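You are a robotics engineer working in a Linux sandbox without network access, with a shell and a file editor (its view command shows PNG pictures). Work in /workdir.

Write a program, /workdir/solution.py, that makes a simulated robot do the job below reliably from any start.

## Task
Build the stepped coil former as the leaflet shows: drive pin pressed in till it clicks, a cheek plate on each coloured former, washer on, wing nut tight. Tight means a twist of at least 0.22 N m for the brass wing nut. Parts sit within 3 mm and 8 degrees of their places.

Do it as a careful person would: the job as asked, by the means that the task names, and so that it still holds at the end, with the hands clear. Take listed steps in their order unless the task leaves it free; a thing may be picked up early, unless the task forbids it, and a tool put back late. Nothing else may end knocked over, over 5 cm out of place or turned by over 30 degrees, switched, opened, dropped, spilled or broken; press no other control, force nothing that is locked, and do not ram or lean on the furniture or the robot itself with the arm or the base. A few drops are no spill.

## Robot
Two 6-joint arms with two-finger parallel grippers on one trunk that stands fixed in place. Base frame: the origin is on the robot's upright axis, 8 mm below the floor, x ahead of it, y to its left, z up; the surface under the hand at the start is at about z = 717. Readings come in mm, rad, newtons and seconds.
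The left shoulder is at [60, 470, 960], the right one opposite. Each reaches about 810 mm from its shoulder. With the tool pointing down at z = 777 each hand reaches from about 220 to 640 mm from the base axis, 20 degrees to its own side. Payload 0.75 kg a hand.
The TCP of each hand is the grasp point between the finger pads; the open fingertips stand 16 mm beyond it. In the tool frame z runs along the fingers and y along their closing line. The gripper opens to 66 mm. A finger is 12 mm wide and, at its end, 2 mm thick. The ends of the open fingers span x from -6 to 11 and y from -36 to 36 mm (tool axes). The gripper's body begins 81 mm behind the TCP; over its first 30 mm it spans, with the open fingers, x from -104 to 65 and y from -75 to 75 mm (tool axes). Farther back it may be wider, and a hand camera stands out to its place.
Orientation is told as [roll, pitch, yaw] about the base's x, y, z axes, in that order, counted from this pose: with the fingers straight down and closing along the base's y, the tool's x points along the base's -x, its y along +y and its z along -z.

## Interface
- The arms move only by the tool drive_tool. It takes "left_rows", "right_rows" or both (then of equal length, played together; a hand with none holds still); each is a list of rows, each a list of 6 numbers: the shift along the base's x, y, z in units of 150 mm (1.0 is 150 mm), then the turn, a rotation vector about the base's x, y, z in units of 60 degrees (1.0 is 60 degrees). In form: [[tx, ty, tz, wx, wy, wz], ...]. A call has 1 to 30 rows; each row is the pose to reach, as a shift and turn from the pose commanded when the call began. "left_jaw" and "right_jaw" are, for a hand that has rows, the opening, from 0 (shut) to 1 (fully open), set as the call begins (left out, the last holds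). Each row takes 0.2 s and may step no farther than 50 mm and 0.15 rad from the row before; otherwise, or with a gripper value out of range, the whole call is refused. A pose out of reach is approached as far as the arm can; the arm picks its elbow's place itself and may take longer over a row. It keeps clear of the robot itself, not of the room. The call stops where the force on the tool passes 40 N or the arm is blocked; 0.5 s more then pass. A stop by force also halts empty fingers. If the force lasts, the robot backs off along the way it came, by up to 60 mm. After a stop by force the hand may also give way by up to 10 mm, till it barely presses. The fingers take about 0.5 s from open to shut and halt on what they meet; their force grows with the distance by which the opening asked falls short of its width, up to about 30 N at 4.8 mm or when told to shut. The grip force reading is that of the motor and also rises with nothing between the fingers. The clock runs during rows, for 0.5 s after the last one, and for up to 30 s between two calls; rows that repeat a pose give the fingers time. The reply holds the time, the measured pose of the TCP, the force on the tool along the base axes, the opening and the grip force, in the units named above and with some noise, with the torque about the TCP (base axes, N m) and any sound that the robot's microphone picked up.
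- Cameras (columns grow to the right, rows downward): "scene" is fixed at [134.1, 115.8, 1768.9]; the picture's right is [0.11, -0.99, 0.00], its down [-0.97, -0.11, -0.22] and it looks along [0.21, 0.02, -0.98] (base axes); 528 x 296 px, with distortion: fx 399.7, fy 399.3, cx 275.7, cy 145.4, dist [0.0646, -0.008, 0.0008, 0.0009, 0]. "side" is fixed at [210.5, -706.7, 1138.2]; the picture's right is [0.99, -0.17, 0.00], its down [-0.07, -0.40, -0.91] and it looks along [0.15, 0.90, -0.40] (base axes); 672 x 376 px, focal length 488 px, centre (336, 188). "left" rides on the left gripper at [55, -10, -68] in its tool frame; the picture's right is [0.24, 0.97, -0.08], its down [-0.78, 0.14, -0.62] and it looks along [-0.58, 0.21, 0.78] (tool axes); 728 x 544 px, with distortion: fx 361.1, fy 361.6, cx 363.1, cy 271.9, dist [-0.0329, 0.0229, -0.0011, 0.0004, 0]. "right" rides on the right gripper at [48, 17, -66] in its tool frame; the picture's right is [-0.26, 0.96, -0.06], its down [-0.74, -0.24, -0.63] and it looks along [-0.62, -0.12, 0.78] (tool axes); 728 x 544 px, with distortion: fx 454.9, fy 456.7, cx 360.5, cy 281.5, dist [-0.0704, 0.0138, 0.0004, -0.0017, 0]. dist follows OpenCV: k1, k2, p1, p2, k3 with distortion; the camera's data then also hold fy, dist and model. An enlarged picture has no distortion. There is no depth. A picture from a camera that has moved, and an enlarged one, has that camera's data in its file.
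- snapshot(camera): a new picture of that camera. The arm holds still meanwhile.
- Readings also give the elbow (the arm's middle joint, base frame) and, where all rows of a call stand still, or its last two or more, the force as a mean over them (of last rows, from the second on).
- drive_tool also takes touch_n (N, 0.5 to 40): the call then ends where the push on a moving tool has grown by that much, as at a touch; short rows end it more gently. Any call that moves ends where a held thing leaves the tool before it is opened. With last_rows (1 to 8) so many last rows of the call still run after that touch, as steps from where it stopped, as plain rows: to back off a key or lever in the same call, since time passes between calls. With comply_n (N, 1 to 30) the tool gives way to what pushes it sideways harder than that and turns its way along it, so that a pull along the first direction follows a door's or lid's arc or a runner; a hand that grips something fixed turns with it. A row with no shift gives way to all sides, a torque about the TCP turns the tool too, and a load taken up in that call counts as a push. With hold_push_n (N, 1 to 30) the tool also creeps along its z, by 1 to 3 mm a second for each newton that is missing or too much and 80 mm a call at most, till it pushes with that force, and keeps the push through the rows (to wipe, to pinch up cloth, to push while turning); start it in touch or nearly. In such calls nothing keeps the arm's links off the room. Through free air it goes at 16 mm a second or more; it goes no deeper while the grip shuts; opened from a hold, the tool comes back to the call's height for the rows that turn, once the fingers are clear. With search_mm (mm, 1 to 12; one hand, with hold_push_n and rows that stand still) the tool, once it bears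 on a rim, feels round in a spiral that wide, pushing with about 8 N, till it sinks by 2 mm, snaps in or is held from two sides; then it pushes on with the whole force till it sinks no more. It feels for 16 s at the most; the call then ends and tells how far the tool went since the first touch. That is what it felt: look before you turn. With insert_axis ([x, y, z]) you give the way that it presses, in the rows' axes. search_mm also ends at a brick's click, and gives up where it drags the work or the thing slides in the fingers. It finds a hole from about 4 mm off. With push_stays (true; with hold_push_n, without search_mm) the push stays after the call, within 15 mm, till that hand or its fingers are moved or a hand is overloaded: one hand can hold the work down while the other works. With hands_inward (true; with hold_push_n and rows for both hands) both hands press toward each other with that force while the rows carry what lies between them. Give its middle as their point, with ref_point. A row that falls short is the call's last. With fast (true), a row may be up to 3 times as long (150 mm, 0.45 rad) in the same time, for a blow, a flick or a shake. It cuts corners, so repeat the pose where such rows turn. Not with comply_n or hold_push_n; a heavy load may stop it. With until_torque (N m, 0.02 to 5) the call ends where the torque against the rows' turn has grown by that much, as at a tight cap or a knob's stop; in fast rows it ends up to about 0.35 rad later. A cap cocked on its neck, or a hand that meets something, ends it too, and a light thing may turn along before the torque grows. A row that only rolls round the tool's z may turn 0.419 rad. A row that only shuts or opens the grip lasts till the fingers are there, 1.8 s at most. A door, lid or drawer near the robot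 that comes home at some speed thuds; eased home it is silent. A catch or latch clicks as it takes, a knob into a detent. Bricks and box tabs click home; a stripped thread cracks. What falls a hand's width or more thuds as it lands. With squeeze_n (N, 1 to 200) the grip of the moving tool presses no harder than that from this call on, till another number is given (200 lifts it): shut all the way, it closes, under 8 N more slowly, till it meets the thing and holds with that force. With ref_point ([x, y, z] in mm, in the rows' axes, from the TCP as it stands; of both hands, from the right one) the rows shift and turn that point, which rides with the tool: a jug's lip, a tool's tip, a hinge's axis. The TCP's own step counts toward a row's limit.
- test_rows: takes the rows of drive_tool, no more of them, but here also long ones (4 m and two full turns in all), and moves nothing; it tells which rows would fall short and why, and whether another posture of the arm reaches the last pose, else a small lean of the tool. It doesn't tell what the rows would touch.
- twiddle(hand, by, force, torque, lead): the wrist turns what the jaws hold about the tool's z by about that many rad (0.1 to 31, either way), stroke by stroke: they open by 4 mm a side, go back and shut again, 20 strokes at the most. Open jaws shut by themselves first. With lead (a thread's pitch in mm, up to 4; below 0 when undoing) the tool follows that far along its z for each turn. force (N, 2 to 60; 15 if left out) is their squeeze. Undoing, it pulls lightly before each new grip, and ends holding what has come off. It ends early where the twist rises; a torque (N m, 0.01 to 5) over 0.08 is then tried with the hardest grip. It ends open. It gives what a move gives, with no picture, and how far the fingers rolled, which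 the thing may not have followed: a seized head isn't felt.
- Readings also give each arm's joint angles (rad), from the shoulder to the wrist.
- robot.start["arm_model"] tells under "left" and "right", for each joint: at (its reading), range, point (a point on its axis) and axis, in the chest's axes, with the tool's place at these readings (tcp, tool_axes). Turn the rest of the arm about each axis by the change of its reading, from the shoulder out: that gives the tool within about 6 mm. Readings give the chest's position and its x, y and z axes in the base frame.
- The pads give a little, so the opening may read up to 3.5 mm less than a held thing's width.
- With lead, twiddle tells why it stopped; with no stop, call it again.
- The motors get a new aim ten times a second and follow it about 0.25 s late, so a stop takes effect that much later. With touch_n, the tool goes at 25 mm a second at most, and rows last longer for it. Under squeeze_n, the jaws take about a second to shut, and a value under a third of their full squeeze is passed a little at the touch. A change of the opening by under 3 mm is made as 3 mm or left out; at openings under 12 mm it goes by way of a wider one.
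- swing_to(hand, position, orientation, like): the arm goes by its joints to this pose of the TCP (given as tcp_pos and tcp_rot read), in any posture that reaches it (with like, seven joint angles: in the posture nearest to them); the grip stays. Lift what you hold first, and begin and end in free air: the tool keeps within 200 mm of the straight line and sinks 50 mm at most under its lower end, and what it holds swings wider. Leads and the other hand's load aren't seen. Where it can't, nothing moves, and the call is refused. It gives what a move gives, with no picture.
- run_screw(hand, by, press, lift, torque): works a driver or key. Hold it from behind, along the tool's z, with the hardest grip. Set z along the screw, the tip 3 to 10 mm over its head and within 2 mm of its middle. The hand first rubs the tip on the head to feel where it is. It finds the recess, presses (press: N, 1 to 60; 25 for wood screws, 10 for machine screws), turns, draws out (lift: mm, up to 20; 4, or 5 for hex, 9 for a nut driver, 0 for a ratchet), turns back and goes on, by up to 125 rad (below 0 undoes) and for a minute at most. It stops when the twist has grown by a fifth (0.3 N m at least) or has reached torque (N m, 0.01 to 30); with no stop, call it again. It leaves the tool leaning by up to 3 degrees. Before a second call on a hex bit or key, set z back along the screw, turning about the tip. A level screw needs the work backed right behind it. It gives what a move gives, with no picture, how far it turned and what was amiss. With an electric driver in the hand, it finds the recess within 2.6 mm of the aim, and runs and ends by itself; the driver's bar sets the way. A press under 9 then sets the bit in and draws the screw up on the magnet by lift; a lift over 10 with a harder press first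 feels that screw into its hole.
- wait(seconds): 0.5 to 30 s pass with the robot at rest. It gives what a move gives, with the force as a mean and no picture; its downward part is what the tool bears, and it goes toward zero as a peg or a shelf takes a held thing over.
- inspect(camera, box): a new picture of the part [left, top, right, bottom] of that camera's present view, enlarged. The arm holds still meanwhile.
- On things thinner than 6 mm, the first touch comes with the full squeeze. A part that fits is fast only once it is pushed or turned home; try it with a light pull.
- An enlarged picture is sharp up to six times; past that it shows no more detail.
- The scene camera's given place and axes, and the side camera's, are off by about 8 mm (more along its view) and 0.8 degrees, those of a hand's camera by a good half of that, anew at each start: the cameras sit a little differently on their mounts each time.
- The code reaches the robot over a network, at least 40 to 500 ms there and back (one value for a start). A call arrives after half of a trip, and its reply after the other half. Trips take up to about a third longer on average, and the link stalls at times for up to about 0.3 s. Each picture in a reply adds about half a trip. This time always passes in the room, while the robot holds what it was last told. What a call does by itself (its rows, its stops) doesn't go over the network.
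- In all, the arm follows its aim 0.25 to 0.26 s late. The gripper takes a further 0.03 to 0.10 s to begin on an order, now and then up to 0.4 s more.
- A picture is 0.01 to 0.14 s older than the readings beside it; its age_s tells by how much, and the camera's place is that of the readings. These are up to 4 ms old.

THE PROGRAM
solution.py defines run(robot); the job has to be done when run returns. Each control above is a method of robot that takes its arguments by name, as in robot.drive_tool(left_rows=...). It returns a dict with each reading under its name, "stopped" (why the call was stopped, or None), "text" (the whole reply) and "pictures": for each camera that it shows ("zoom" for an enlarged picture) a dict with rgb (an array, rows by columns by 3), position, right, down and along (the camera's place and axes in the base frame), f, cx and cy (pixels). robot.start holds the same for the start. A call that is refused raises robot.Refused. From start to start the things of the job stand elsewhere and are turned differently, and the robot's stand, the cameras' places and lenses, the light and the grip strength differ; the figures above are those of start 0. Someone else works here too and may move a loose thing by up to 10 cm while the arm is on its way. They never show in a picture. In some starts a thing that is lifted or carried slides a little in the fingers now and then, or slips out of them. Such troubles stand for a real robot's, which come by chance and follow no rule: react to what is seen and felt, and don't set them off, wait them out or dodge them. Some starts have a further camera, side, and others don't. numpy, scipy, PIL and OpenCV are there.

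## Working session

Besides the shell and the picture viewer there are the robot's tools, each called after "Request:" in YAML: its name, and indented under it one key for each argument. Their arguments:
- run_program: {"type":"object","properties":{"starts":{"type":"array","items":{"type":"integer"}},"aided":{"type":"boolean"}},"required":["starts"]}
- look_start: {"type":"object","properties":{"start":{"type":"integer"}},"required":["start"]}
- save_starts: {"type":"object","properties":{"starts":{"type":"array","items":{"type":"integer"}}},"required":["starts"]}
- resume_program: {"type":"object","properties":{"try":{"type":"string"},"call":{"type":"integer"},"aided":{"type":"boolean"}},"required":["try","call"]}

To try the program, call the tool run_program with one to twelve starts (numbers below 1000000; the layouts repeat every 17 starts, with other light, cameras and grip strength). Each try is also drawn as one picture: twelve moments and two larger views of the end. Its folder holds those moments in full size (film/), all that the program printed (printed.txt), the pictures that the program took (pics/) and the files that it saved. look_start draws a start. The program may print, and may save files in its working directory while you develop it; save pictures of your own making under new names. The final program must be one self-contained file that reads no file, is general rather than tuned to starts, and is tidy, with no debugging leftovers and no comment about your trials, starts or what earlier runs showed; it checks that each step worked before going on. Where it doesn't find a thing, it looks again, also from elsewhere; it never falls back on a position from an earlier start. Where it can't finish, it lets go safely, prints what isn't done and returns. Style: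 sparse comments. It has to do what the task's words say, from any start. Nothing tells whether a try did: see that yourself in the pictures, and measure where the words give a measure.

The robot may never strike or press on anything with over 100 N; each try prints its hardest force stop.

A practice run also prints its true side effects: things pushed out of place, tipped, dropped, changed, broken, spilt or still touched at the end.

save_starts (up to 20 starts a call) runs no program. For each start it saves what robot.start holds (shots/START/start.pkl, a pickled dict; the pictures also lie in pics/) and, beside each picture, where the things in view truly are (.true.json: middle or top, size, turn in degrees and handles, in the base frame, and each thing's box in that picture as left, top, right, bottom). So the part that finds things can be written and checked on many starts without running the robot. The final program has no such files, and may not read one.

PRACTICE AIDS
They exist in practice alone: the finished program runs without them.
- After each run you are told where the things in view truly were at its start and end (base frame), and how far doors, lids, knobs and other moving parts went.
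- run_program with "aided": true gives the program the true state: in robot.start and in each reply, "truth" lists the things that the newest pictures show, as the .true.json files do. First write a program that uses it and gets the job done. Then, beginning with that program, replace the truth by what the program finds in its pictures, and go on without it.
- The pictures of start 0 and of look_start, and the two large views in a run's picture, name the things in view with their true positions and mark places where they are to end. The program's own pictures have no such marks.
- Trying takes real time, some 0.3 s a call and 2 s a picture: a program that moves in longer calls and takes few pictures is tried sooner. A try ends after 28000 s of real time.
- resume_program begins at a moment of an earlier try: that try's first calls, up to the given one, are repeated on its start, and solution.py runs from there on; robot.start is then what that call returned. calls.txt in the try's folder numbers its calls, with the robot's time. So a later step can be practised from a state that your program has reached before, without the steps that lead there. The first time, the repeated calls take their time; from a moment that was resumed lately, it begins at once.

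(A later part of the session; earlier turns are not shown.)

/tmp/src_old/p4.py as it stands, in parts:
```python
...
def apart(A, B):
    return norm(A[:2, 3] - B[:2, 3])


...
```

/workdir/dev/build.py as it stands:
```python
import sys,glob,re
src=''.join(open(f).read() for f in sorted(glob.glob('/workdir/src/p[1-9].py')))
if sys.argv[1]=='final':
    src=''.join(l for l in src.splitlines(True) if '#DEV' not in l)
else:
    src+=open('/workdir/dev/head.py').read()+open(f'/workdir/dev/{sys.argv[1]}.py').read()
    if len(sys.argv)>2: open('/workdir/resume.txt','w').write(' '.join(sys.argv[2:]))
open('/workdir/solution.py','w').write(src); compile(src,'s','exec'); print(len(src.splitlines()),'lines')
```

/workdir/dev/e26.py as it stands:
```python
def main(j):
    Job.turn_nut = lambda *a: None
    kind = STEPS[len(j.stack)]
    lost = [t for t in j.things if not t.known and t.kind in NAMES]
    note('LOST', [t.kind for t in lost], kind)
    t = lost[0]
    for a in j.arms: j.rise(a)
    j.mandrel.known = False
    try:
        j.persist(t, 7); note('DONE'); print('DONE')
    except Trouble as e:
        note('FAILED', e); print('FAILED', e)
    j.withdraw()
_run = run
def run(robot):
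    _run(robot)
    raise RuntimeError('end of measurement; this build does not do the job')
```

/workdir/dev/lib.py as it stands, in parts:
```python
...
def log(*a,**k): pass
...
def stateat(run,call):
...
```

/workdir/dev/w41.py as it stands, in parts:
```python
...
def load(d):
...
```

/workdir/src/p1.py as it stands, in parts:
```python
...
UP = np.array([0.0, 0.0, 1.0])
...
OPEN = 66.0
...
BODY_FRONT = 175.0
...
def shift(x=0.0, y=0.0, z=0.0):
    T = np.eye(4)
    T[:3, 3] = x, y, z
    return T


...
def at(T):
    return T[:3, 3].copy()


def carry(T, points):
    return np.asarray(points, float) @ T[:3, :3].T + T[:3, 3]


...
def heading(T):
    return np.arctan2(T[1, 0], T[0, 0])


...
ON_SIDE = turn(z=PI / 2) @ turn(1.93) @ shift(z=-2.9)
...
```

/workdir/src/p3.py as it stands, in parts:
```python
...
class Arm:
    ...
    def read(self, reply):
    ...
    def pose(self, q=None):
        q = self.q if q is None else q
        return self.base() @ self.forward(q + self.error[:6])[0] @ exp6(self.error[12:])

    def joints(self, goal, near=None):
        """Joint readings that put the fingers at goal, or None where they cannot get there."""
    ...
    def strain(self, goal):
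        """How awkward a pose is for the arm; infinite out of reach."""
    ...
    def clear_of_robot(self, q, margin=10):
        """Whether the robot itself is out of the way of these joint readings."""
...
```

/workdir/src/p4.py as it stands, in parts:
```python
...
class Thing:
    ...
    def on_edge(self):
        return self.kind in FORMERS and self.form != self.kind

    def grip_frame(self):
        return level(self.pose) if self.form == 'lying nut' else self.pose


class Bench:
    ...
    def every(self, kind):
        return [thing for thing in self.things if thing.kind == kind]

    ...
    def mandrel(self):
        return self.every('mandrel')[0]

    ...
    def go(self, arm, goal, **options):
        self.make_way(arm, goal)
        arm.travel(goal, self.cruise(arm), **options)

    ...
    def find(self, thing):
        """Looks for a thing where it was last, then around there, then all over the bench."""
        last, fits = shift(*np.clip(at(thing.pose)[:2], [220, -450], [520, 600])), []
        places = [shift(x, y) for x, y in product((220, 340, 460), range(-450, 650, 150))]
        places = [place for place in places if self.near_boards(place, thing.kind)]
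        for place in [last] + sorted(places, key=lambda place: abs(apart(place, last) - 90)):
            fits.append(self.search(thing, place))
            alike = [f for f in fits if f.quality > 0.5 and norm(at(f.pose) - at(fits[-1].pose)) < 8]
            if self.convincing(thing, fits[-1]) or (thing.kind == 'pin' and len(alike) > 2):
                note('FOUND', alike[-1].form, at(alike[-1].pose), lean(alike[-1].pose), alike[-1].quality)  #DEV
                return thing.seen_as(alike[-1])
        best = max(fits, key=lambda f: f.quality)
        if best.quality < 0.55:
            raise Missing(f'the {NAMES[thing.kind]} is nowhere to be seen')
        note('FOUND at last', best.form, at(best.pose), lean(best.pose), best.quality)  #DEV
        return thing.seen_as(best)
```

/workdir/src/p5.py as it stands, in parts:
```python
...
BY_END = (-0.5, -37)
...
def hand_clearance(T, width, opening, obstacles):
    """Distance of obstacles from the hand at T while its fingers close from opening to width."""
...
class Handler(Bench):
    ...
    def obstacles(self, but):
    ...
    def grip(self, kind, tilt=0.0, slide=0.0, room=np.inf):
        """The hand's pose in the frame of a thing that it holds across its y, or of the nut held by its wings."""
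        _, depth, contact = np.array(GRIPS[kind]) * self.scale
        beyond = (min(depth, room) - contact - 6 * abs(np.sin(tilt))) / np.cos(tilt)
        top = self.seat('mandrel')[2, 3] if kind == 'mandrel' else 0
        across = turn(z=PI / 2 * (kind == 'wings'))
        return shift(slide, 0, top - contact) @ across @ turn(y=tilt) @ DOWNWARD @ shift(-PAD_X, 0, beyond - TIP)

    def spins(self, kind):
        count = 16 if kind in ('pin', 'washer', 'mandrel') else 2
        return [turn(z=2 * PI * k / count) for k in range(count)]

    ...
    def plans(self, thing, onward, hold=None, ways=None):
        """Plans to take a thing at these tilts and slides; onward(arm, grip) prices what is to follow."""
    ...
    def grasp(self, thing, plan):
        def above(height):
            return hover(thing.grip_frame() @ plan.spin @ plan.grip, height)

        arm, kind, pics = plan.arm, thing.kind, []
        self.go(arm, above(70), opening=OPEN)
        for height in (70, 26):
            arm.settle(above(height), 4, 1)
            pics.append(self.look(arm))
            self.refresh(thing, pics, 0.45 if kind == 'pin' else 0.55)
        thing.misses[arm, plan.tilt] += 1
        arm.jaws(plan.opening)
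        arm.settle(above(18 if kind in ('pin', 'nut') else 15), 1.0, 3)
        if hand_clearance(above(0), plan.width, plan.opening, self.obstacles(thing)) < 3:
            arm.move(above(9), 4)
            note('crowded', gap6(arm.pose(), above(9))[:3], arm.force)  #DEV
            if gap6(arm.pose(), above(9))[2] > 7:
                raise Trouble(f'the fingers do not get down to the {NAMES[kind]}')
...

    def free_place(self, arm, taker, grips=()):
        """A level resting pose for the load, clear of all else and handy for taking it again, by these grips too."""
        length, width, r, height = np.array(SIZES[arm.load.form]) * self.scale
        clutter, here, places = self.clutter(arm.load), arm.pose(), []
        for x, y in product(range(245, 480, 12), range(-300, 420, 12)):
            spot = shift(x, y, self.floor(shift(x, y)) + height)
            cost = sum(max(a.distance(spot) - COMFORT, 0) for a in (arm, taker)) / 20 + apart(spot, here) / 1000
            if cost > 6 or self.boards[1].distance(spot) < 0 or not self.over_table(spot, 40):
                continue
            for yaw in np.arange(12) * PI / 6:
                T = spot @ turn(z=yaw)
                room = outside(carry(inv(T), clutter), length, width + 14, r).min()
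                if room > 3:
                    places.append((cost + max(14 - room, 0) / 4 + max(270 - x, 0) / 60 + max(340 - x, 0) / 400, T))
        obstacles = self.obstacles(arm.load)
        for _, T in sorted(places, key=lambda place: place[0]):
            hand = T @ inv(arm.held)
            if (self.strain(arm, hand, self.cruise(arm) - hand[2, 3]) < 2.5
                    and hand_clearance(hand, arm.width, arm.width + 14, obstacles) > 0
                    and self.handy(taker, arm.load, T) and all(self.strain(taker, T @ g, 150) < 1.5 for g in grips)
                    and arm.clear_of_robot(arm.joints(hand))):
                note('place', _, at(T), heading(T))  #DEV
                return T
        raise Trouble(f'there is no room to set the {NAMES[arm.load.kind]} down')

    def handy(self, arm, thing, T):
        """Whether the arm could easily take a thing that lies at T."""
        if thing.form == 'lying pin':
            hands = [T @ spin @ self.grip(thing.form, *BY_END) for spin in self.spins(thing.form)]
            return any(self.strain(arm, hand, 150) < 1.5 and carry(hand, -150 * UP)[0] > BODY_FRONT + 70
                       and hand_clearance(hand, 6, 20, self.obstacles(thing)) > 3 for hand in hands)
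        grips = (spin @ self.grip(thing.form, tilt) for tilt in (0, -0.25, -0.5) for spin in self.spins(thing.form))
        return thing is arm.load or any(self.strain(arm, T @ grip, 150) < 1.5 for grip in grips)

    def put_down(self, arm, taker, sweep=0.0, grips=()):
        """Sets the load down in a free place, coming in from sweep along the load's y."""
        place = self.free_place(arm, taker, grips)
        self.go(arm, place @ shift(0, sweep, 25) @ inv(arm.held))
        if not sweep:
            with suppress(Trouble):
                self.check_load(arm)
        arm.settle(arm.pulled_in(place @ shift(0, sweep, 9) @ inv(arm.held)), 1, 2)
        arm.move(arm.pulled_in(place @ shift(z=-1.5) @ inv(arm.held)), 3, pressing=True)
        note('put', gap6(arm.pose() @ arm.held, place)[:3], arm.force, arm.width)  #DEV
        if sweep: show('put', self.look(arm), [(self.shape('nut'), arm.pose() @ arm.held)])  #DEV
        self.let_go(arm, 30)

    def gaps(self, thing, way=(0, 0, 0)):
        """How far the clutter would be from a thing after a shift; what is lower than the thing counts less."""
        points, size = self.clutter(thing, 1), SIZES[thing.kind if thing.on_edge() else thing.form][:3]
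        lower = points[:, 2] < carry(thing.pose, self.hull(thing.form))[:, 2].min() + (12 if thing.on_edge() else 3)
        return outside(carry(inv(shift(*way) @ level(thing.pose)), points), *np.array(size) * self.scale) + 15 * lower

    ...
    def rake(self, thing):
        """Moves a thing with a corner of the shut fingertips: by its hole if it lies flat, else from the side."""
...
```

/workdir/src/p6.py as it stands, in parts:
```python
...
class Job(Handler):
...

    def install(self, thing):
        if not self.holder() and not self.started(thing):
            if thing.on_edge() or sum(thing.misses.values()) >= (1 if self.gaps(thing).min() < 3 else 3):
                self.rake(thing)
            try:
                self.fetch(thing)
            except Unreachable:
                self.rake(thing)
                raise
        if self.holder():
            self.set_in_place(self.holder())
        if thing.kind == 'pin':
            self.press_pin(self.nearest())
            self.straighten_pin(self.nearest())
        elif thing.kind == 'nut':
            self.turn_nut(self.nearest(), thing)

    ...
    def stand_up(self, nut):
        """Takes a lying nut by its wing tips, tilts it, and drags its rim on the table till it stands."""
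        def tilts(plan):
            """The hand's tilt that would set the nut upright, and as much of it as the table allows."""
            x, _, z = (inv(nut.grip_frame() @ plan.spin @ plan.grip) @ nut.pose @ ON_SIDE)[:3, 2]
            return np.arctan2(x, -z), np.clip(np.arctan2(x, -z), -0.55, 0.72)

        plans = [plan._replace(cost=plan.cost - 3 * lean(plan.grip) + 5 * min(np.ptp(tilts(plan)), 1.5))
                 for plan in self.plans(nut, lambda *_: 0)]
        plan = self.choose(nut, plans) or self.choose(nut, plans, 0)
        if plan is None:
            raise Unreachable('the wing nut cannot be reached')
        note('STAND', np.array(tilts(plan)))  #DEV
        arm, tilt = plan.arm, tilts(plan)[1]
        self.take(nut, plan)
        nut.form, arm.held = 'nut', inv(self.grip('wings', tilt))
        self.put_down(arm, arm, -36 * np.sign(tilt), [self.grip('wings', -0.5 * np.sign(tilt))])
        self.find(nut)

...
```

Request:
resume_program:
  try: "074_start12"
  call: 1266
  aided: true

```text
start 12: the program crashed; ended at 3744 s after 213 calls; force stops 0; side effects: none; picture: runs/075_start12/film.png
truly, at the start (base frame, mm): mandrel foot middle [393.0, -32.0, 768.0], turned 160.0 degrees; white former middle [257.0, -185.0, 722.0], turned 176.0 degrees; brown cheek plate middle [438.0, 310.0, 727.0], turned -6.0 degrees; blue former middle [361.0, -333.0, 722.0], turned 6.0 degrees; brown cheek plate middle [428.0, 217.0, 727.0], turned -6.0 degrees; green former middle [356.0, -200.0, 722.0], turned -88.0 degrees; brown cheek plate middle [419.0, 125.0, 727.0], turned -6.0 degrees; yellow former middle [307.0, -390.0, 722.0], turned 174.0 degrees; brown cheek plate middle [303.0, 320.0, 727.0], turned -173.0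 degrees; red former middle [390.0, -266.0, 722.0], turned 179.0 degrees; brown cheek plate middle [300.0, 233.0, 727.0], turned 176.0 degrees; wide washer middle [287.0, 139.0, 727.0], turned 66.0 degrees; drive pin middle [254.0, -350.0, 761.0], turned 163.0 degrees; brass wing nut middle [225.0, -355.0, 727.0], turned 146.0 degrees; former board middle [309.0, -272.0, 723.0], turned -94.0 degrees; cheek board middle [363.0, 224.0, 717.0], turned -96.0 degrees
truly, at the end (base frame, mm): mandrel foot middle [344.0, -7.0, 768.0], turned 169.0 degrees; white former middle [344.0, -7.0, 743.0], turned 167.0 degrees; brown cheek plate middle [344.0, -6.0, 780.0], turned 167.0 degrees; blue former middle [344.0, -7.0, 758.0], turned -15.0 degrees; brown cheek plate middle [344.0, -7.0, 765.0], turned -16.0 degrees; green former middle [344.0, -7.0, 773.0], turned 164.0 degrees; brown cheek plate middle [344.0, -7.0, 822.0], turned -22.0 degrees; yellow former middle [344.0, -7.0, 788.0], turned 166.0 degrees; brown cheek plate middle [344.0, -6.0, 795.0], turned 166.0 degrees; red former middle [344.0, -7.0, 803.0], turned -16.0 degrees; brown cheek plate middle [344.0, -7.0, 750.0], turned 166.0 degrees; wide washer middle [344.0, -6.0, 825.0], turned -106.0 degrees; drive pin middle [326.0, -2.0, 768.0], turned 147.0 degrees; brass wing nut middle [354.0, -92.0, 716.0], turned 105.0 degrees; cheek board middle [376.0, 278.0, 717.0], turned -89.0 degrees; former board middle [309.0, -272.0, 723.0], turned -94.0 degrees
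FAILED the mandrel is nowhere to be seen
Traceback (most recent call last):
  File "solution.py", line 2140, in run
    raise RuntimeError('end of measurement; this build does not do the job')
RuntimeError: end of measurement; this build does not do the job
```

```bash
cd /workdir; cut -c1-200 runs/075_start12/notes.txt | head -60; sed -n 804,853p runs/074_start12/notes.txt | cut -c1-200
```

```text
1266 LOST ['nut'] nut
1272 spot mandrel [338.89  -6.   737.42] [0.71, 0.7, 0.7, 0.7, 0.68, 0.68]
1272 FOUND mandrel [338.89  -6.   737.42] 0.027 0.71
1278 spot lying nut [366.21 -72.48 716.61] [0.63, 0.62, 0.61, 0.61, 0.61, 0.61]
1286 spot lying nut [460.44 184.05 731.9 ] [0.59, 0.58, 0.57, 0.56, 0.54, 0.54]
1292 spot nut [370.12 -28.62 761.28] [0.44, 0.43, 0.43, 0.42, 0.42, 0.41]
1301 spot lying nut [365.36 -72.64 719.25] [0.81, 0.81, 0.81, 0.8, 0.76, 0.67]
1301 FOUND lying nut [365.36 -72.64 719.25] 0.534 0.81
1302 plan lying nut 12.577 right tilt -0.5 52.945 0 10
1302 STAND [1.03 0.72]
1305    settle [ 0.22 -0.47 -1.13]
1306 refresh nut 0.771 1.0 [-0.85  0.03 -0.08 -0.23 -1.14  1.47]
1306    settle [-20.67   2.3  -44.27]
1308 refresh nut 0.814 1.0 [-0.07  0.04  0.1   1.22 -1.41 -0.27]
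1309    settle [-8.49  4.68 -7.77]
1310    settle [-8.54  4.24 -2.77]
1311    settle [-7.75  4.57 -1.84]
1313 crowded [ 8.   -3.85  3.86] [ 0.4 -9.5  7.9]
1314 at grip [ 9.09 -2.56 12.61]
1316 width 0.0 45.945
1318 TROUBLE the fingers did not get the wing nut
1327 spot mandrel [338.89  -6.   737.42] []
1335 spot mandrel [339.48  -3.66 737.11] [0.55, 0.55, 0.54, 0.54, 0.53, 0.46]
1341 spot mandrel [339.58  -3.43 736.12] [0.55, 0.55, 0.53, 0.53, 0.51, 0.51]
1348 spot mandrel [338.89  -6.   737.42] []
1355 spot mandrel [339.89  -3.61 736.31] [0.52, 0.51, 0.51, 0.51, 0.48, 0.47]
1361 spot mandrel [339.76  -3.04 747.56] [0.54, 0.54, 0.54, 0.54, 0.53, 0.53]
1370 spot mandrel [338.89  -6.   737.42] []
1376 spot mandrel [338.89  -6.   737.42] []
1384 spot mandrel [338.89  -6.   737.42] []
1390 spot mandrel [338.89  -6.   737.42] []
1397 spot mandrel [338.89  -6.   737.42] []
1403 spot mandrel [338.89  -6.   737.42] []
1410 spot mandrel [338.89  -6.   737.42] []
1416 spot mandrel [338.89  -6.   737.42] []
1423 spot mandrel [338.89  -6.   737.42] []
1429 spot mandrel [338.89  -6.   737.42] []
1435 spot mandrel [338.89  -6.   737.42] []
1441 spot mandrel [282.69 396.51 734.76] [0.24, 0.19, 0.19]
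1447 spot mandrel [338.89  -6.   737.42] []
1453 spot mandrel [338.89  -6.   737.42] []
1459 spot mandrel [338.89  -6.   737.42] []
1465 spot mandrel [403.54 400.97 744.16] [0.21, 0.21, 0.2, 0.19, 0.19, 0.19]
1471 spot mandrel [338.89  -6.   737.42] []
1477 spot mandrel [338.89  -6.   737.42] []
1477 TROUBLE the mandrel is nowhere to be seen
1477 FAILED the mandrel is nowhere to be seen
1479 END t 3744.1 cpu 244.924
1266 DROP nut [280.6  -70.72 877.26] 89.199
1266 CHECKPOINT drop t 3016.8 cpu 475.156
1266 TROUBLE practice drop
1272 spot mandrel [339.81  -4.19 736.9 ] [0.7, 0.7, 0.7, 0.69, 0.68, 0.67]
1272 FOUND mandrel [339.81  -4.19 736.9 ] 0.001 0.675
1278 spot lying nut [366.83 -72.36 714.88] [0.65, 0.6, 0.6, 0.6, 0.59, 0.59]
1286 spot lying nut [475.28 194.81 714.06] [0.59, 0.58, 0.58, 0.57, 0.57, 0.57]
1292 spot lying nut [401.86   4.22 730.62] [0.41, 0.41, 0.41, 0.41, 0.39, 0.39]
1301 spot lying nut [365.29 -72.47 719.18] [0.8, 0.8, 0.8, 0.8, 0.8, 0.78]
1301 FOUND lying nut [365.29 -72.47 719.18] 0.538 0.801
1302 plan lying nut 13.189 right tilt -0.5 52.945 0 10
1302 STAND [1.04 0.72]
1305    settle [0.26 0.19 2.31]
1306 refresh nut 0.746 1.0 [-0.32 -0.29  0.09 -0.5  -0.31 -0.57]
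1306    settle [-20.13   2.45 -40.66]
1308 refresh nut 0.809 1.0 [-0.02  0.1   0.48  0.18 -2.89  0.67]
1309    settle [-8.03  3.83 -9.56]
1310    settle [-8.45  3.31 -3.22]
1311    settle [-8.57  3.47 -2.02]
1313 crowded [ 8.07 -3.78  3.09] [ 0.9 -9.5  6.4]
1314 at grip [ 8.55 -3.29 12.1 ]
1316 width 0.0 45.945
1318 TROUBLE the fingers did not get the wing nut
1327 spot mandrel [339.24  -4.76 737.37] [0.69, 0.69, 0.69, 0.69, 0.68, 0.68]
1327 FOUND mandrel [339.24  -4.76 737.37] 0.007 0.69
1333 spot lying nut [352.14 -86.62 714.09] [0.88, 0.88, 0.88, 0.88, 0.88, 0.88]
1333 FOUND lying nut [352.14 -86.62 714.09] 0.271 0.881
1333 TROUBLE the wing nut cannot be reached
1339 spot mandrel [339.64  -4.77 736.99] [0.7, 0.69, 0.69, 0.69, 0.69, 0.69]
1339 FOUND mandrel [339.64  -4.77 736.99] 0.005 0.7
1345 spot lying nut [352.18 -86.57 714.08] [0.88, 0.88, 0.88, 0.87, 0.87, 0.87]
1345 FOUND lying nut [352.18 -86.57 714.08] 0.271 0.879
1345 TROUBLE the wing nut cannot be reached
1351 spot mandrel [339.55  -4.67 737.01] [0.66, 0.66, 0.65, 0.65, 0.65, 0.65]
1351 FOUND mandrel [339.55  -4.67 737.01] 0.003 0.656
1357 spot lying nut [352.16 -86.68 714.11] [0.88, 0.88, 0.88, 0.88, 0.87, 0.87]
1357 FOUND lying nut [352.16 -86.68 714.11] 0.27 0.876
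1357 TROUBLE the wing nut cannot be reached
1363 spot mandrel [339.59  -5.03 737.14] [0.68, 0.68, 0.68, 0.68, 0.68, 0.68]
1363 FOUND mandrel [339.59  -5.03 737.14] 0.008 0.684
1369 spot lying nut [351.95 -86.6  715.13] [0.88, 0.88, 0.88, 0.87, 0.87, 0.87]
1369 FOUND lying nut [351.95 -86.6  715.13] 0.27 0.879
1369 TROUBLE the wing nut cannot be reached
1375 spot mandrel [339.71  -4.38 736.92] [0.69, 0.69, 0.69, 0.68, 0.68, 0.68]
1375 FOUND mandrel [339.71  -4.38 736.92] 0.001 0.692
1381 spot lying nut [351.9  -86.55 715.15] [0.89, 0.89, 0.89, 0.88, 0.88, 0.88]
1381 FOUND lying nut [351.9  -86.55 715.15] 0.271 0.887
1381 TROUBLE the wing nut cannot be reached
1381 FAILED nut the wing nut cannot be reached
1381 CHECKPOINT nut t 3462.2 cpu 706.647
```

```bash
cd /workdir && python3 - <<'E'
s=open('src/p6.py').read()
a='''            if thing.on_edge() or sum(thing.misses.values()) >= (1 if self.gaps(thing).min() < 3 else 3):
                self.rake(thing)
'''
b='''            if self.lies_badly(thing):
                self.rake(thing)
'''
assert a in s; s=s.replace(a,b)
a='''    def install(self, thing):
'''
b='''    def lies_badly(self, thing):
        if thing.on_edge() or (thing.form == 'lying nut' and apart(thing.pose, self.mandrel.pose) < 100):
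            return True
        return sum(thing.misses.values()) >= (1 if self.gaps(thing).min() < 3 else 3)

'''+a
s=s.replace(a,b)
open('src/p6.py','w').write(s)
s=open('src/p4.py').read()
a="(thing.kind == 'pin' and len(alike) > 2)"
assert a in s; s=s.replace(a,"(thing.kind in ('pin', 'mandrel') and len(alike) > 2)")
open('src/p4.py','w').write(s)
E
python3 dev/build.py e26 074_start12 1266
```

```text
2145 lines
```

Request:
resume_program:
  try: "074_start12"
  call: 1266
  aided: true

```text
start 12: the program crashed; ended at 3980 s after 319 calls; force stops 0; side effects: none; picture: runs/076_start12/film.png
truly, at the start (base frame, mm): mandrel foot middle [393.0, -32.0, 768.0], turned 160.0 degrees; white former middle [257.0, -185.0, 722.0], turned 176.0 degrees; brown cheek plate middle [438.0, 310.0, 727.0], turned -6.0 degrees; blue former middle [361.0, -333.0, 722.0], turned 6.0 degrees; brown cheek plate middle [428.0, 217.0, 727.0], turned -6.0 degrees; green former middle [356.0, -200.0, 722.0], turned -88.0 degrees; brown cheek plate middle [419.0, 125.0, 727.0], turned -6.0 degrees; yellow former middle [307.0, -390.0, 722.0], turned 174.0 degrees; brown cheek plate middle [303.0, 320.0, 727.0], turned -173.0 degrees; red former middle [390.0, -266.0, 722.0], turned 179.0 degrees; brown cheek plate middle [300.0, 233.0, 727.0], turned 176.0 degrees; wide washer middle [287.0, 139.0, 727.0], turned 66.0 degrees; drive pin middle [254.0, -350.0, 761.0], turned 163.0 degrees; brass wing nut middle [225.0, -355.0, 727.0], turned 146.0 degrees; former board middle [309.0, -272.0, 723.0], turned -94.0 degrees; cheek board middle [363.0, 224.0, 717.0], turned -96.0 degrees
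truly, at the end (base frame, mm): mandrel foot middle [344.0, -7.0, 768.0], turned 169.0 degrees; white former middle [344.0, -7.0, 743.0], turned 167.0 degrees; brown cheek plate middle [344.0, -7.0, 780.0], turned 164.0 degrees; blue former middle [344.0, -7.0, 758.0], turned -15.0 degrees; brown cheek plate middle [344.0, -7.0, 765.0], turned -15.0 degrees; green former middle [344.0, -7.0, 773.0], turned 165.0 degrees; brown cheek plate middle [344.0, -7.0, 810.0], turned -17.0 degrees; yellow former middle [344.0, -7.0, 788.0], turned 164.0 degrees; brown cheek plate middle [344.0, -7.0, 795.0], turned 165.0 degrees; red former middle [344.0, -7.0, 803.0], turned -17.0 degrees; brown cheek plate middle [344.0, -7.0, 750.0], turned 167.0 degrees; wide washer middle [344.0, -7.0, 813.0], turned -95.0 degrees; brass wing nut middle [452.0, -107.0, 716.0], turned -152.0 degrees; cheek board middle [376.0, 278.0, 717.0], turned -89.0 degrees; former board middle [309.0, -272.0, 723.0], turned -94.0 degrees; wire spool middle [426.0, 815.0, 784.0], turned -96.0 degrees
FAILED the wing nut is on its side
Traceback (most recent call last):
  File "solution.py", line 2145, in run
    raise RuntimeError('end of measurement; this build does not do the job')
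RuntimeError: end of measurement; this build does not do the job
```

```bash
cd /workdir; cut -c1-200 runs/076_start12/notes.txt | grep -v settle | head -90
```

```text
1266 LOST ['nut'] nut
1272 spot mandrel [339.63  -4.12 737.21] [0.69, 0.69, 0.69, 0.67, 0.67, 0.67]
1272 FOUND mandrel [339.63  -4.12 737.21] 0.001 0.674
1278 spot lying nut [365.13 -72.12 719.7 ] [0.73, 0.73, 0.73, 0.73, 0.73, 0.72]
1286 spot lying nut [471.73 194.61 709.48] [0.74, 0.61, 0.61, 0.6, 0.58, 0.56]
1292 spot lying nut [286.1  -52.1  835.08] [0.45, 0.44, 0.43, 0.43, 0.43, 0.42]
1301 spot lying nut [364.72 -73.15 719.89] [0.81, 0.8, 0.8, 0.8, 0.66, 0.65]
1301 FOUND lying nut [364.72 -73.15 719.89] 0.52 0.807
1302 RAKE lying nut right [364.72 -73.15 719.89] 0.52 [ 72.44 -19.41   0.  ] 4.291 [0.28 0.68 0.68]
1306 refresh nut 0.798 1.0 [-0.08  0.59 -0.6   0.71 -1.16 -0.09]
1309 in hole [-0.32  0.48 -0.18] [-2.3 -2.7  4.3]
1311 raked [-0.01 -0.33  1.68] [-4.4 -3.5  2.7]
1322 spot lying nut [450.47 -90.17 713.81] [0.9, 0.9, 0.9, 0.9, 0.9, 0.9]
1322 FOUND lying nut [450.47 -90.17 713.81] 0.27 0.904
1323 plan lying nut 7.898 right tilt -0.0 59.945 0 10
1323 STAND [2.2  0.72]
1326 refresh nut 0.585 1.0 [-0.34 -0.03 -0.26 -0.03 -1.21 -2.35]
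1328 refresh nut 0.6 1.0 [-0.14  0.02  1.65  1.16  2.71  1.79]
1332 at grip [-0.61 -0.06  1.45]
1333 width 46.2 45.945
1335 place 0.019 [ 449.   -108.    720.11] -2.618
1342 put [ 0.24  1.25 -1.38] [-6.  -3.1  2.2] 46.2
1352 spot lying nut [ 446.23 -101.05  715.05] [0.87, 0.87, 0.87, 0.87, 0.87, 0.87]
1352 FOUND lying nut [ 446.23 -101.05  715.05] 0.267 0.873
1352 TROUBLE the wing nut is on its side
1358 spot mandrel [339.59  -4.23 736.9 ] [0.7, 0.7, 0.7, 0.7, 0.7, 0.69]
1358 FOUND mandrel [339.59  -4.23 736.9 ] 0.002 0.697
1364 spot lying nut [ 446.32 -101.28  715.17] [0.86, 0.86, 0.86, 0.86, 0.86, 0.86]
1364 FOUND lying nut [ 446.32 -101.28  715.17] 0.267 0.859
1365 plan lying nut 7.795 right tilt -0.0 59.945 0 10
1365 STAND [2.19 0.72]
1369 refresh nut 0.614 1.0 [ 0.39 -0.34 -1.9  -1.87 -1.36  0.55]
1371 refresh nut 0.538 1.0 [-0.06  0.24  1.11 -0.74 -0.96  0.  ]
1371 TROUBLE the wing nut is not where it was
1379 spot mandrel [339.78  -4.12 736.63] [0.71, 0.7, 0.7, 0.7, 0.69, 0.68]
1379 FOUND mandrel [339.78  -4.12 736.63] 0.001 0.688
1385 spot lying nut [ 446.04 -101.06  715.46] [0.88, 0.88, 0.88, 0.88, 0.88, 0.88]
1385 FOUND lying nut [ 446.04 -101.06  715.46] 0.265 0.877
1386 plan lying nut 7.789 right tilt -0.0 59.945 0 10
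1386 STAND [2.19 0.72]
1389 refresh nut 0.576 1.0 [ 0.71 -0.63 -2.   -1.72 -1.66  0.5 ]
1391 refresh nut 0.557 1.0 [-0.02  0.04  0.43 -1.07 -0.35 -0.02]
1395 at grip [-0.38 -1.24  3.1 ]
1398 width 46.4 45.945
1400 place 0.003 [ 449.   -108.    720.11] -2.618
1406 put [-0.66 -0.33 -1.94] [-6.5 -2.5  2.4] 46.4
1416 spot lying nut [ 444.36 -102.25  715.92] [0.9, 0.89, 0.89, 0.89, 0.89, 0.89]
1416 FOUND lying nut [ 444.36 -102.25  715.92] 0.27 0.898
1416 TROUBLE the wing nut is on its side
1422 spot mandrel [339.6   -4.19 737.12] [0.67, 0.67, 0.67, 0.67, 0.67, 0.67]
1422 FOUND mandrel [339.6   -4.19 737.12] 0.001 0.671
1428 spot lying nut [ 444.31 -102.28  715.79] [0.88, 0.88, 0.87, 0.87, 0.87, 0.87]
1428 FOUND lying nut [ 444.31 -102.28  715.79] 0.27 0.876
1429 plan lying nut 7.838 right tilt -0.0 59.945 0 10
1429 STAND [2.2  0.72]
1433 refresh nut 0.658 1.0 [ 0.22  0.13 -0.27 -2.26 -0.67 -0.18]
1435 refresh nut 0.627 1.0 [ 0.08  0.16  0.58 -1.45 -0.06 -0.47]
1440 at grip [ 0.39 -0.16  1.13]
1441 width 46.2 45.945
1443 place 0.003 [ 449.   -108.    720.11] -2.618
1448 put [ 0.42  0.19 -2.24] [-7.1 -3.4  3.4] 46.2
1458 spot lying nut [ 446.05 -102.09  715.52] [0.86, 0.86, 0.86, 0.86, 0.85, 0.85]
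1458 FOUND lying nut [ 446.05 -102.09  715.52] 0.27 0.859
1458 TROUBLE the wing nut is on its side
1464 spot mandrel [339.65  -4.23 736.44] [0.71, 0.69, 0.69, 0.69, 0.69, 0.69]
1464 FOUND mandrel [339.65  -4.23 736.44] 0.002 0.693
1470 spot lying nut [ 445.81 -102.01  716.12] [0.88, 0.88, 0.88, 0.88, 0.88, 0.88]
1470 FOUND lying nut [ 445.81 -102.01  716.12] 0.263 0.879
1471 plan lying nut 7.775 right tilt -0.0 59.945 0 10
1471 STAND [2.19 0.72]
1475 refresh nut 0.6 1.0 [ 0.3   0.7   0.35 -1.95  0.46  1.5 ]
1477 refresh nut 0.623 1.0 [ 0.27 -0.51 -0.59 -3.31 -0.26 -1.94]
1480 at grip [-0.75 -0.34  1.21]
1481 width 46.2 45.945
1483 place 0.004 [ 449.   -108.    720.11] -2.618
1489 put [-0.54  0.05 -1.6 ] [-7.1 -2.7  2.2] 46.2
1499 spot lying nut [ 446.56 -103.86  714.65] [0.87, 0.87, 0.87, 0.86, 0.86, 0.86]
1499 FOUND lying nut [ 446.56 -103.86  714.65] 0.264 0.867
1499 TROUBLE the wing nut is on its side
1505 spot mandrel [339.75  -4.03 736.61] [0.69, 0.69, 0.69, 0.69, 0.68, 0.67]
1505 FOUND mandrel [339.75  -4.03 736.61] 0.002 0.684
1511 spot lying nut [ 446.1  -104.18  715.84] [0.87, 0.87, 0.87, 0.86, 0.86, 0.86]
1511 FOUND lying nut [ 446.1  -104.18  715.84] 0.27 0.866
1512 plan lying nut 7.84 right tilt -0.0 59.945 0 10
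1512 STAND [2.2  0.72]
1516 refresh nut 0.627 1.0 [ 0.13  0.32 -0.57 -1.1  -0.93  0.21]
1518 refresh nut 0.618 1.0 [ 0.15  0.13  1.   -2.08 -1.   -0.58]
1523 at grip [-0.14 -0.09  1.09]
1524 width 46.4 45.945
1526 place 0.002 [ 449.   -108.    720.11] -2.618
```

```bash
cd /workdir/dev && grep -n "ON_SIDE" -B1 -A3 ../src/p1.py | head -50; cat > z8.py <<'E'
from lib import *
j,t=stateat('074_start12',1345)
L=pickle.load(open('/workdir/runs/076_start12/log.pkl','rb'))
for call in (1322,1428):
    S=[e for e in L if e['tag']=='show' and e['call']<=call and e['name'].startswith('spot nut')][-1]
    nut=j.every('nut')[0]; nut.pose=S['poses'][0]; nut.form='lying nut'; print(at(nut.pose),heading(nut.pose), (nut.pose@ON_SIDE)[:3,2])
    for plan in j.plans(nut,lambda *_:0):
        x, _, z = (inv(nut.grip_frame() @ plan.spin @ plan.grip) @ nut.pose @ ON_SIDE)[:3, 2]
        T=nut.grip_frame() @ plan.spin @ plan.grip
        if plan.opening>59: print(plan.arm.side,plan.tilt,plan.spin[0,0],round(plan.cost,2),'need',np.arctan2(x,-z).round(2),'strain',round(plan.arm.strain(T),2),'x',T[:3,0],'z',T[:3,2],plan.arm.clear_of_robot(plan.arm.joints(T),10))
E
python3 z8.py; grep -n "def strain" -A22 ../src/p3.py;  grep -n "def clear_of_robot" -A22 ../src/p3.py
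```

```text
182-# The nut's frame about the point between its wing tips, halfway between the two ways in which it lies.
183:ON_SIDE = turn(z=PI / 2) @ turn(1.93) @ shift(z=-2.9)
184-
185-
186-def lying_nut():
--
194-        lines += [line(p, q, 7) for p, q in zip(rim, rim[1:])]
195:    return [moved(ON_SIDE, np.vstack(lines))], []
196-
197-
198-def mandrel(stack):
[450.47 -90.17 713.81] 0.00774029692549978 [ 0.81  0.01 -0.59]
right 0 1.0 1.83 need -2.2 strain 0.03 x [-1.   -0.01  0.  ] z [ 0.  0. -1.] True
right 0 -1.0 0.5 need 2.2 strain 0.14 x [1.   0.01 0.  ] z [ 0.  0. -1.] True
right 0.25 -1.0 11.94 need 2.45 strain 0.25 x [0.97 0.01 0.25] z [ 0.25  0.   -0.97] True
right -0.25 1.0 8.65 need -2.45 strain 0.17 x [-0.97 -0.01 -0.25] z [ 0.25  0.   -0.97] True
right 0.5 -1.0 21.71 need 2.7 strain 0.5 x [0.88 0.01 0.48] z [ 0.48  0.   -0.88] True
right -0.5 1.0 20.31 need -2.7 strain 0.45 x [-0.88 -0.01 -0.48] z [ 0.48  0.   -0.88] True
right 0.66 -1.0 26.23 need 2.86 strain 0.65 x [0.79 0.01 0.61] z [ 0.61  0.   -0.79] True
[ 444.31 -102.28  715.79] 2.1119793299416916 [-0.41  0.7  -0.59]
right 0 1.0 8.99 need -2.2 strain 0.06 x [ 0.52 -0.86  0.  ] z [ 0.  0. -1.] True
right 0 -1.0 0.44 need 2.2 strain 0.08 x [-0.52  0.86  0.  ] z [ 0.  0. -1.] True
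right 0.25 1.0 19.95 need -1.95 strain 0.18 x [ 0.5  -0.83  0.25] z [ 0.13 -0.21 -0.97] True
right 0.25 -1.0 1.53 need 2.45 strain 0.18 x [-0.5   0.83  0.25] z [-0.13  0.21 -0.97] True
right -0.25 1.0 1.54 need -2.45 strain 0.18 x [ 0.5  -0.83 -0.25] z [-0.13  0.21 -0.97] True
right -0.25 -1.0 12.73 need 1.95 strain 0.23 x [-0.5   0.83 -0.25] z [ 0.13 -0.21 -0.97] True
right 0.5 1.0 23.62 need -1.7 strain 2.01 x [ 0.45 -0.75  0.48] z [ 0.25 -0.41 -0.88] True
right 0.5 -1.0 2.67 need 2.7 strain 0.31 x [-0.45  0.75  0.48] z [-0.25  0.41 -0.88] True
right -0.5 1.0 2.71 need -2.7 strain 0.35 x [ 0.45 -0.75 -0.48] z [-0.25  0.41 -0.88] True
right -0.5 -1.0 20.42 need 1.7 strain 1.6 x [-0.45  0.75 -0.48] z [ 0.25 -0.41 -0.88] True
right 0.66 -1.0 5.39 need 2.86 strain 0.39 x [-0.41  0.68  0.61] z [-0.32  0.53 -0.79] True
104:    def strain(self, goal):
105-        """How awkward a pose is for the arm; infinite out of reach."""
106-        q = self.joints(goal)
107-        if q is None or abs(q[5]) > 2.8:
108-            return np.inf
109-        stretch = norm(carry(goal @ inv(self.flange), self.points[4]) - self.shoulder)
110-        spare = np.abs(self.limits - q[:, None])[:5].min()
111-        bent = 0.5 * abs(q[3]) + 3 * max(0.6 - q[4], 0) + 0.02 * q[5] ** 2
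112-        return bent + max(stretch - 560, 0) ** 2 / 400 + 25 * max(0.15 - spare, 0)
113-
114-    def sensitivity(self, q, point):
115-        """How a thing seen at point shifts and turns with each of the arm's errors."""
116-        T, J = self.pose(q), self.forward(q + self.error[:6])[1]
117-        J = np.hstack([J, np.eye(6), np.kron(np.eye(2), T[:3, :3])])
118-        pivots = np.repeat([at(T), self.shoulder, at(T)], 6, 0)
119-        J[:3] += np.cross(J[3:].T, point - pivots).T
120-        return J
121-
122-    def way(self, goal, step):
123-        """Joint readings along the straight line to goal, easing in and out."""
124-        end = self.joints(goal)
125-        if end is None:
126-            raise Trouble(f'the {self.side} hand cannot reach {at(goal).round()}')
237:    def clear_of_robot(self, q, margin=10):
238-        """Whether the robot itself is out of the way of these joint readings."""
239-        before, goal = self.forward(self.q + self.lead)[0], self.forward(q)[0]
240-        stops = [self.forward(self.q + part * (q - self.q))[0] for part in (0.25, 0.5, 0.75, 1)]
241-        stops = [shift(z=max(before[2, 3] - T[2, 3], 0) * (1 - k / 4)) @ T for k, T in enumerate(stops)]
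242-        rows = np.array([gap6(T, before) for T in stops + [goal, shift(-margin, 0, -0.8 * margin) @ goal]])
243-        for last, row in zip(rows[:, 3:], rows[1:, 3:]):
244-            if norm(row - last) > PI:
245-                row -= 2 * PI * unit(row)
246-        text = self.robot.test_rows(**{self.side + '_rows': (rows / ROW_UNITS).tolist()})['text']
247-        if 'fall short' in text: note('REFUSED', at(goal), text[text.index('fall short'):][:150])  #DEV
248-        return 'fall short' not in text
249-
250-    def look(self, point=None):
251-        """A picture of the whole view, or an enlarged one of what is round a point."""
252-        size = np.array(self.lens.clear.shape[::-1])
253-        box = np.r_[0, 0, size]
254-        if point is not None:
255-            middle = self.lens.pixels(carry(inv(self.pose() @ self.mount), point))
256-            box = box / 3 + np.tile(np.clip(middle - size / 6, 0, size * 2 / 3), 2)
257-        pic = Picture(self.robot.inspect(camera=self.side, box=box.astype(int).tolist())['pictures']['zoom'])
258-        pic.arm, pic.q = self, self.solve(pic.cam @ inv(self.given_mount), self.q)[0]
259-        pic.cam = self.pose(pic.q) @ self.mount
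```

```bash
cd /workdir && python3 - <<'E'
s=open('src/p5.py').read()
a='''                    and self.handy(taker, arm.load, T) and all(self.strain(taker, T @ g, 150) < 1.5 for g in grips)
                    and arm.clear_of_robot(arm.joints(hand))):
'''
b='''                    and self.handy(taker, arm.load, T, grip) and arm.clear_of_robot(arm.joints(hand))):
'''
assert a in s; s=s.replace(a,b)
s=s.replace('''    def free_place(self, arm, taker, grips=()):
        """A level resting pose for the load, clear of all else and handy for taking it again, by these grips too."""''','''    def free_place(self, arm, taker, grip=None):
        """A level resting pose for the load, clear of all else and handy for taking it again."""''')
a=s[s.index("    def handy(self"):s.index("        self.go(arm, place @ shift(0, sweep, 25)")]
b='''    def handy(self, arm, thing, T, grip=None):
        """Whether the arm could easily take a thing that lies at T, by this grip or by one of the usual ones."""
        if grip is not None:
            room = hand_clearance(T @ grip, 0, OPEN, self.obstacles(thing))
            return room > 25 and self.strain(arm, T @ grip, 150) < 1.2 and arm.clear_of_robot(arm.joints(T @ grip), 20)
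        if thing.form == 'lying pin':
            hands = [T @ spin @ self.grip(thing.form, *BY_END) for spin in self.spins(thing.form)]
            return any(self.strain(arm, hand, 150) < 1.5 and carry(hand, -150 * UP)[0] > BODY_FRONT + 70
                       and hand_clearance(hand, 6, 20, self.obstacles(thing)) > 3 for hand in hands)
        grips = (spin @ self.grip(thing.form, tilt) for tilt in (0, -0.25, -0.5) for spin in self.spins(thing.form))
        return thing is arm.load or any(self.strain(arm, T @ usual, 150) < 1.5 for usual in grips)

    def put_down(self, arm, taker, sweep=0.0, grip=None):
        """Sets the load down in a free place, coming in from sweep along the load's y."""
        place = self.free_place(arm, taker, grip)
'''
s=s.replace(a,b)
a="0.45 if kind == 'pin' else 0.55)"
assert a in s; s=s.replace(a,"0.45 if kind == 'pin' or thing.form != kind else 0.55)")
open('src/p5.py','w').write(s)
s=open('src/p6.py').read()
a="[self.grip('wings', -0.5 * np.sign(tilt))])"
assert a in s; s=s.replace(a,"self.grip('wings', -0.5 * np.sign(tilt)))")
open('src/p6.py','w').write(s)
E
cd dev; cat > z9.py <<'E'
from lib import *
for run,call,k in (('074_start12',1345,1),('074_start2',1361,0),('074_start2',1361,1)):
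  j,t=stateat(run,call); a=j.arms[k]; t=j.every('nut')[0]; t.form='nut'
  for tilt in (0.72,-0.55):
    a.load,a.held=t,inv(j.grip('wings',tilt)); t0=time.time()
    try: j.free_place(a,a,j.grip('wings',-0.5*np.sign(tilt)))
    except Trouble as e: print(e)
    print(time.time()-t0)
E
python3 z9.py
```

```text
place 0.12393548068888878 [ 341.   -180.    727.64] 1.5707963267948966
5.926703453063965
place 0.12393548068888878 [ 341.   -180.    727.64] 1.5707963267948966
4.940447092056274
place 0.2504417854537773 [341.  240.  718.9] 1.5707963267948966
4.853165626525879
place 0.2504417854537773 [341.  240.  718.9] -1.5707963267948968
4.509820938110352
place 0.07547143497599076 [341.   -60.   726.34] 1.5707963267948966
5.959886312484741
place 0.07547143497599076 [341.   -60.   726.34] -1.5707963267948968
6.6343607902526855
```

```bash
cd /workdir && sed -i 's/j.persist(t, 7)/j.persist(t, 4)/' dev/e26.py && python3 dev/build.py e26 074_start12 1266
```

```text
2147 lines
```

Request:
resume_program:
  try: "074_start12"
  call: 1266
  aided: true

```text
start 12: the program crashed; ended at 3538 s after 156 calls; force stops 0; side effects: none; picture: runs/077_start12/film.png
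truly, at the start (base frame, mm): mandrel foot middle [393.0, -32.0, 768.0], turned 160.0 degrees; white former middle [257.0, -185.0, 722.0], turned 176.0 degrees; brown cheek plate middle [438.0, 310.0, 727.0], turned -6.0 degrees; blue former middle [361.0, -333.0, 722.0], turned 6.0 degrees; brown cheek plate middle [428.0, 217.0, 727.0], turned -6.0 degrees; green former middle [356.0, -200.0, 722.0], turned -88.0 degrees; brown cheek plate middle [419.0, 125.0, 727.0], turned -6.0 degrees; yellow former middle [307.0, -390.0, 722.0], turned 174.0 degrees; brown cheek plate middle [303.0, 320.0, 727.0], turned -173.0 degrees; red former middle [390.0, -266.0, 722.0], turned 179.0 degrees; brown cheek plate middle [300.0, 233.0, 727.0], turned 176.0 degrees; wide washer middle [287.0, 139.0, 727.0], turned 66.0 degrees; drive pin middle [254.0, -350.0, 761.0], turned 163.0 degrees; brass wing nut middle [225.0, -355.0, 727.0], turned 146.0 degrees; former board middle [309.0, -272.0, 723.0], turned -94.0 degrees; cheek board middle [363.0, 224.0, 717.0], turned -96.0 degrees
truly, at the end (base frame, mm): mandrel foot middle [344.0, -7.0, 768.0], turned 169.0 degrees; white former middle [344.0, -7.0, 743.0], turned 167.0 degrees; brown cheek plate middle [344.0, -7.0, 780.0], turned 165.0 degrees; blue former middle [344.0, -7.0, 758.0], turned -14.0 degrees; brown cheek plate middle [344.0, -7.0, 765.0], turned -14.0 degrees; green former middle [344.0, -7.0, 773.0], turned 166.0 degrees; brown cheek plate middle [344.0, -7.0, 810.0], turned -15.0 degrees; yellow former middle [344.0, -7.0, 788.0], turned 165.0 degrees; brown cheek plate middle [344.0, -7.0, 795.0], turned 165.0 degrees; red former middle [344.0, -7.0, 803.0], turned -16.0 degrees; brown cheek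 plate middle [344.0, -7.0, 750.0], turned 167.0 degrees; wide washer middle [344.0, -7.0, 813.0], turned -94.0 degrees; drive pin middle [325.0, -3.0, 768.0], turned 147.0 degrees; brass wing nut middle [344.0, -7.0, 835.0], turned -150.0 degrees; cheek board middle [376.0, 278.0, 717.0], turned -89.0 degrees; former board middle [310.0, -272.0, 723.0], turned -94.0 degrees
DONE
Traceback (most recent call last):
  File "solution.py", line 2147, in run
    raise RuntimeError('end of measurement; this build does not do the job')
RuntimeError: end of measurement; this build does not do the job
```

```bash
cd /workdir; cut -c1-200 runs/077_start12/notes.txt | grep -v settle | head -90
```

```text
1266 LOST ['nut'] nut
1272 spot mandrel [339.63  -4.17 737.22] [0.7, 0.7, 0.69, 0.69, 0.68, 0.68]
1272 FOUND mandrel [339.63  -4.17 737.22] 0.002 0.683
1278 spot lying nut [366.   -72.34 717.5 ] [0.7, 0.7, 0.7, 0.7, 0.7, 0.69]
1286 spot lying nut [407.23 193.16 713.39] [0.64, 0.64, 0.64, 0.62, 0.61, 0.6]
1292 spot lying nut [402.6  -45.85 730.92] [0.43, 0.41, 0.41, 0.39, 0.39, 0.39]
1301 spot lying nut [364.83 -72.91 719.59] [0.8, 0.8, 0.79, 0.79, 0.66, 0.64]
1301 FOUND lying nut [364.83 -72.91 719.59] 0.527 0.801
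1302 RAKE lying nut right [364.83 -72.91 719.59] 0.527 [ 72.44 -19.41   0.  ] 4.533 [0.28 0.68 0.68]
1306 refresh nut 0.809 1.0 [-0.23  0.4  -0.44  0.38 -0.69  0.19]
1309 in hole [0.07 0.57 0.34] [-1.7 -2.5  4.2]
1311 raked [ 0.26 -0.87  1.57] [-4.3 -3.7  2.4]
1322 spot lying nut [442.23 -73.74 713.17] [0.88, 0.88, 0.88, 0.88, 0.88, 0.88]
1322 FOUND lying nut [442.23 -73.74 713.17] 0.274 0.884
1323 RAKE lying nut right [442.23 -73.74 713.17] 0.274 [ -7.76 -28.98   0.  ] 3.43 [-0.28  0.68  0.68]
1327 refresh nut 0.754 1.0 [-0.34  0.38  2.16  1.27 -0.33 -1.81]
1330 in hole [0.7  0.35 0.24] [-6.7 -3.8  2.9]
1332 raked [0.77 1.35 1.32] [ 6.6  4.6 -4.2]
1342 spot lying nut [430.85 -94.95 716.47] [0.91, 0.9, 0.9, 0.9, 0.86, 0.84]
1342 FOUND lying nut [430.85 -94.95 716.47] 0.336 0.909
1342 TROUBLE the wing nut cannot be reached
1348 spot mandrel [339.35  -4.67 737.24] [0.69, 0.69, 0.69, 0.69, 0.68, 0.67]
1348 FOUND mandrel [339.35  -4.67 737.24] 0.008 0.682
1354 spot lying nut [430.53 -94.79 717.17] [0.87, 0.87, 0.86, 0.86, 0.85, 0.84]
1354 FOUND lying nut [430.53 -94.79 717.17] 0.336 0.871
1355 plan lying nut 9.356 right tilt -0.25 59.945 0 10
1355 STAND [1.39 0.72]
1359 refresh nut 0.72 1.0 [-0.77 -0.47 -1.01 -0.31 -1.5   1.57]
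1361 refresh nut 0.712 1.0 [-0.06 -0.04 -0.09  0.07  0.45  0.1 ]
1364 crowded [ 0.3  -0.05  0.21] [-6.6 -7.6  2.1]
1365 at grip [0.51 0.58 1.8 ]
1366 width 45.8 45.945
1369 place 0.105 [ 389.   -192.    727.64] 1.571
1376 STOPPED stopped in row 19 (right hand): the held thing left the tool; the commanded pose is now the measured one
1376 TROUBLE the wing nut slipped out of the fingers
1386 spot mandrel [339.66  -4.39 736.91] [0.71, 0.7, 0.7, 0.7, 0.7, 0.68]
1386 FOUND mandrel [339.66  -4.39 736.91] 0.001 0.681
1392 spot nut [ 394.65 -192.    727.22] [0.85, 0.84, 0.84, 0.62, 0.61, 0.59]
1392 FOUND nut [ 394.65 -192.    727.22] 0.0 0.847
1393 plan nut 0.424 right tilt -0.0 32.83 0 10
1397 refresh nut 0.793 1.0 [-0.07 -0.17  0.07 -0.    0.01 -0.65]
1399 refresh nut 0.774 1.0 [-0.21  0.1   0.81  0.05  0.    0.44]
1402 at grip [0.44 0.75 1.25]
1403 width 18.5 18.83
1405 held nut 0.821 0.893 [ 0.41  0.45 -0.03 -1.22 -1.19  1.48] w 18.5
1409 held nut 0.801 0.893 [-0.19 -0.04  0.21  0.22  0.03  0.23] w 18.5
1409 refresh mandrel 0.797 0.713 [ 0.22  0.32 -0.25  0.11 -0.08 -0.13]
1411 held nut 0.788 0.893 [ 0.13 -0.06 -0.21 -0.08 -0.39  0.02] w 18.5
1416    offered [ 0.98  0.1  -1.66] [1.6 2.8 6.8]
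1417 held nut 0.73 0.899 [-0.63 -0.08 -0.23 -1.07 -0.18  1.68] w 18.3
1417 TRY nut 0 [-0.3  -0.03  3.04] [ 0.39 -0.19 -1.89] [1.6 2.8 6.8]
1419 home nut [ 0.4   0.03 -1.94] -11.957
1421 DONE
1422 END t 3537.5 cpu 182.704
```

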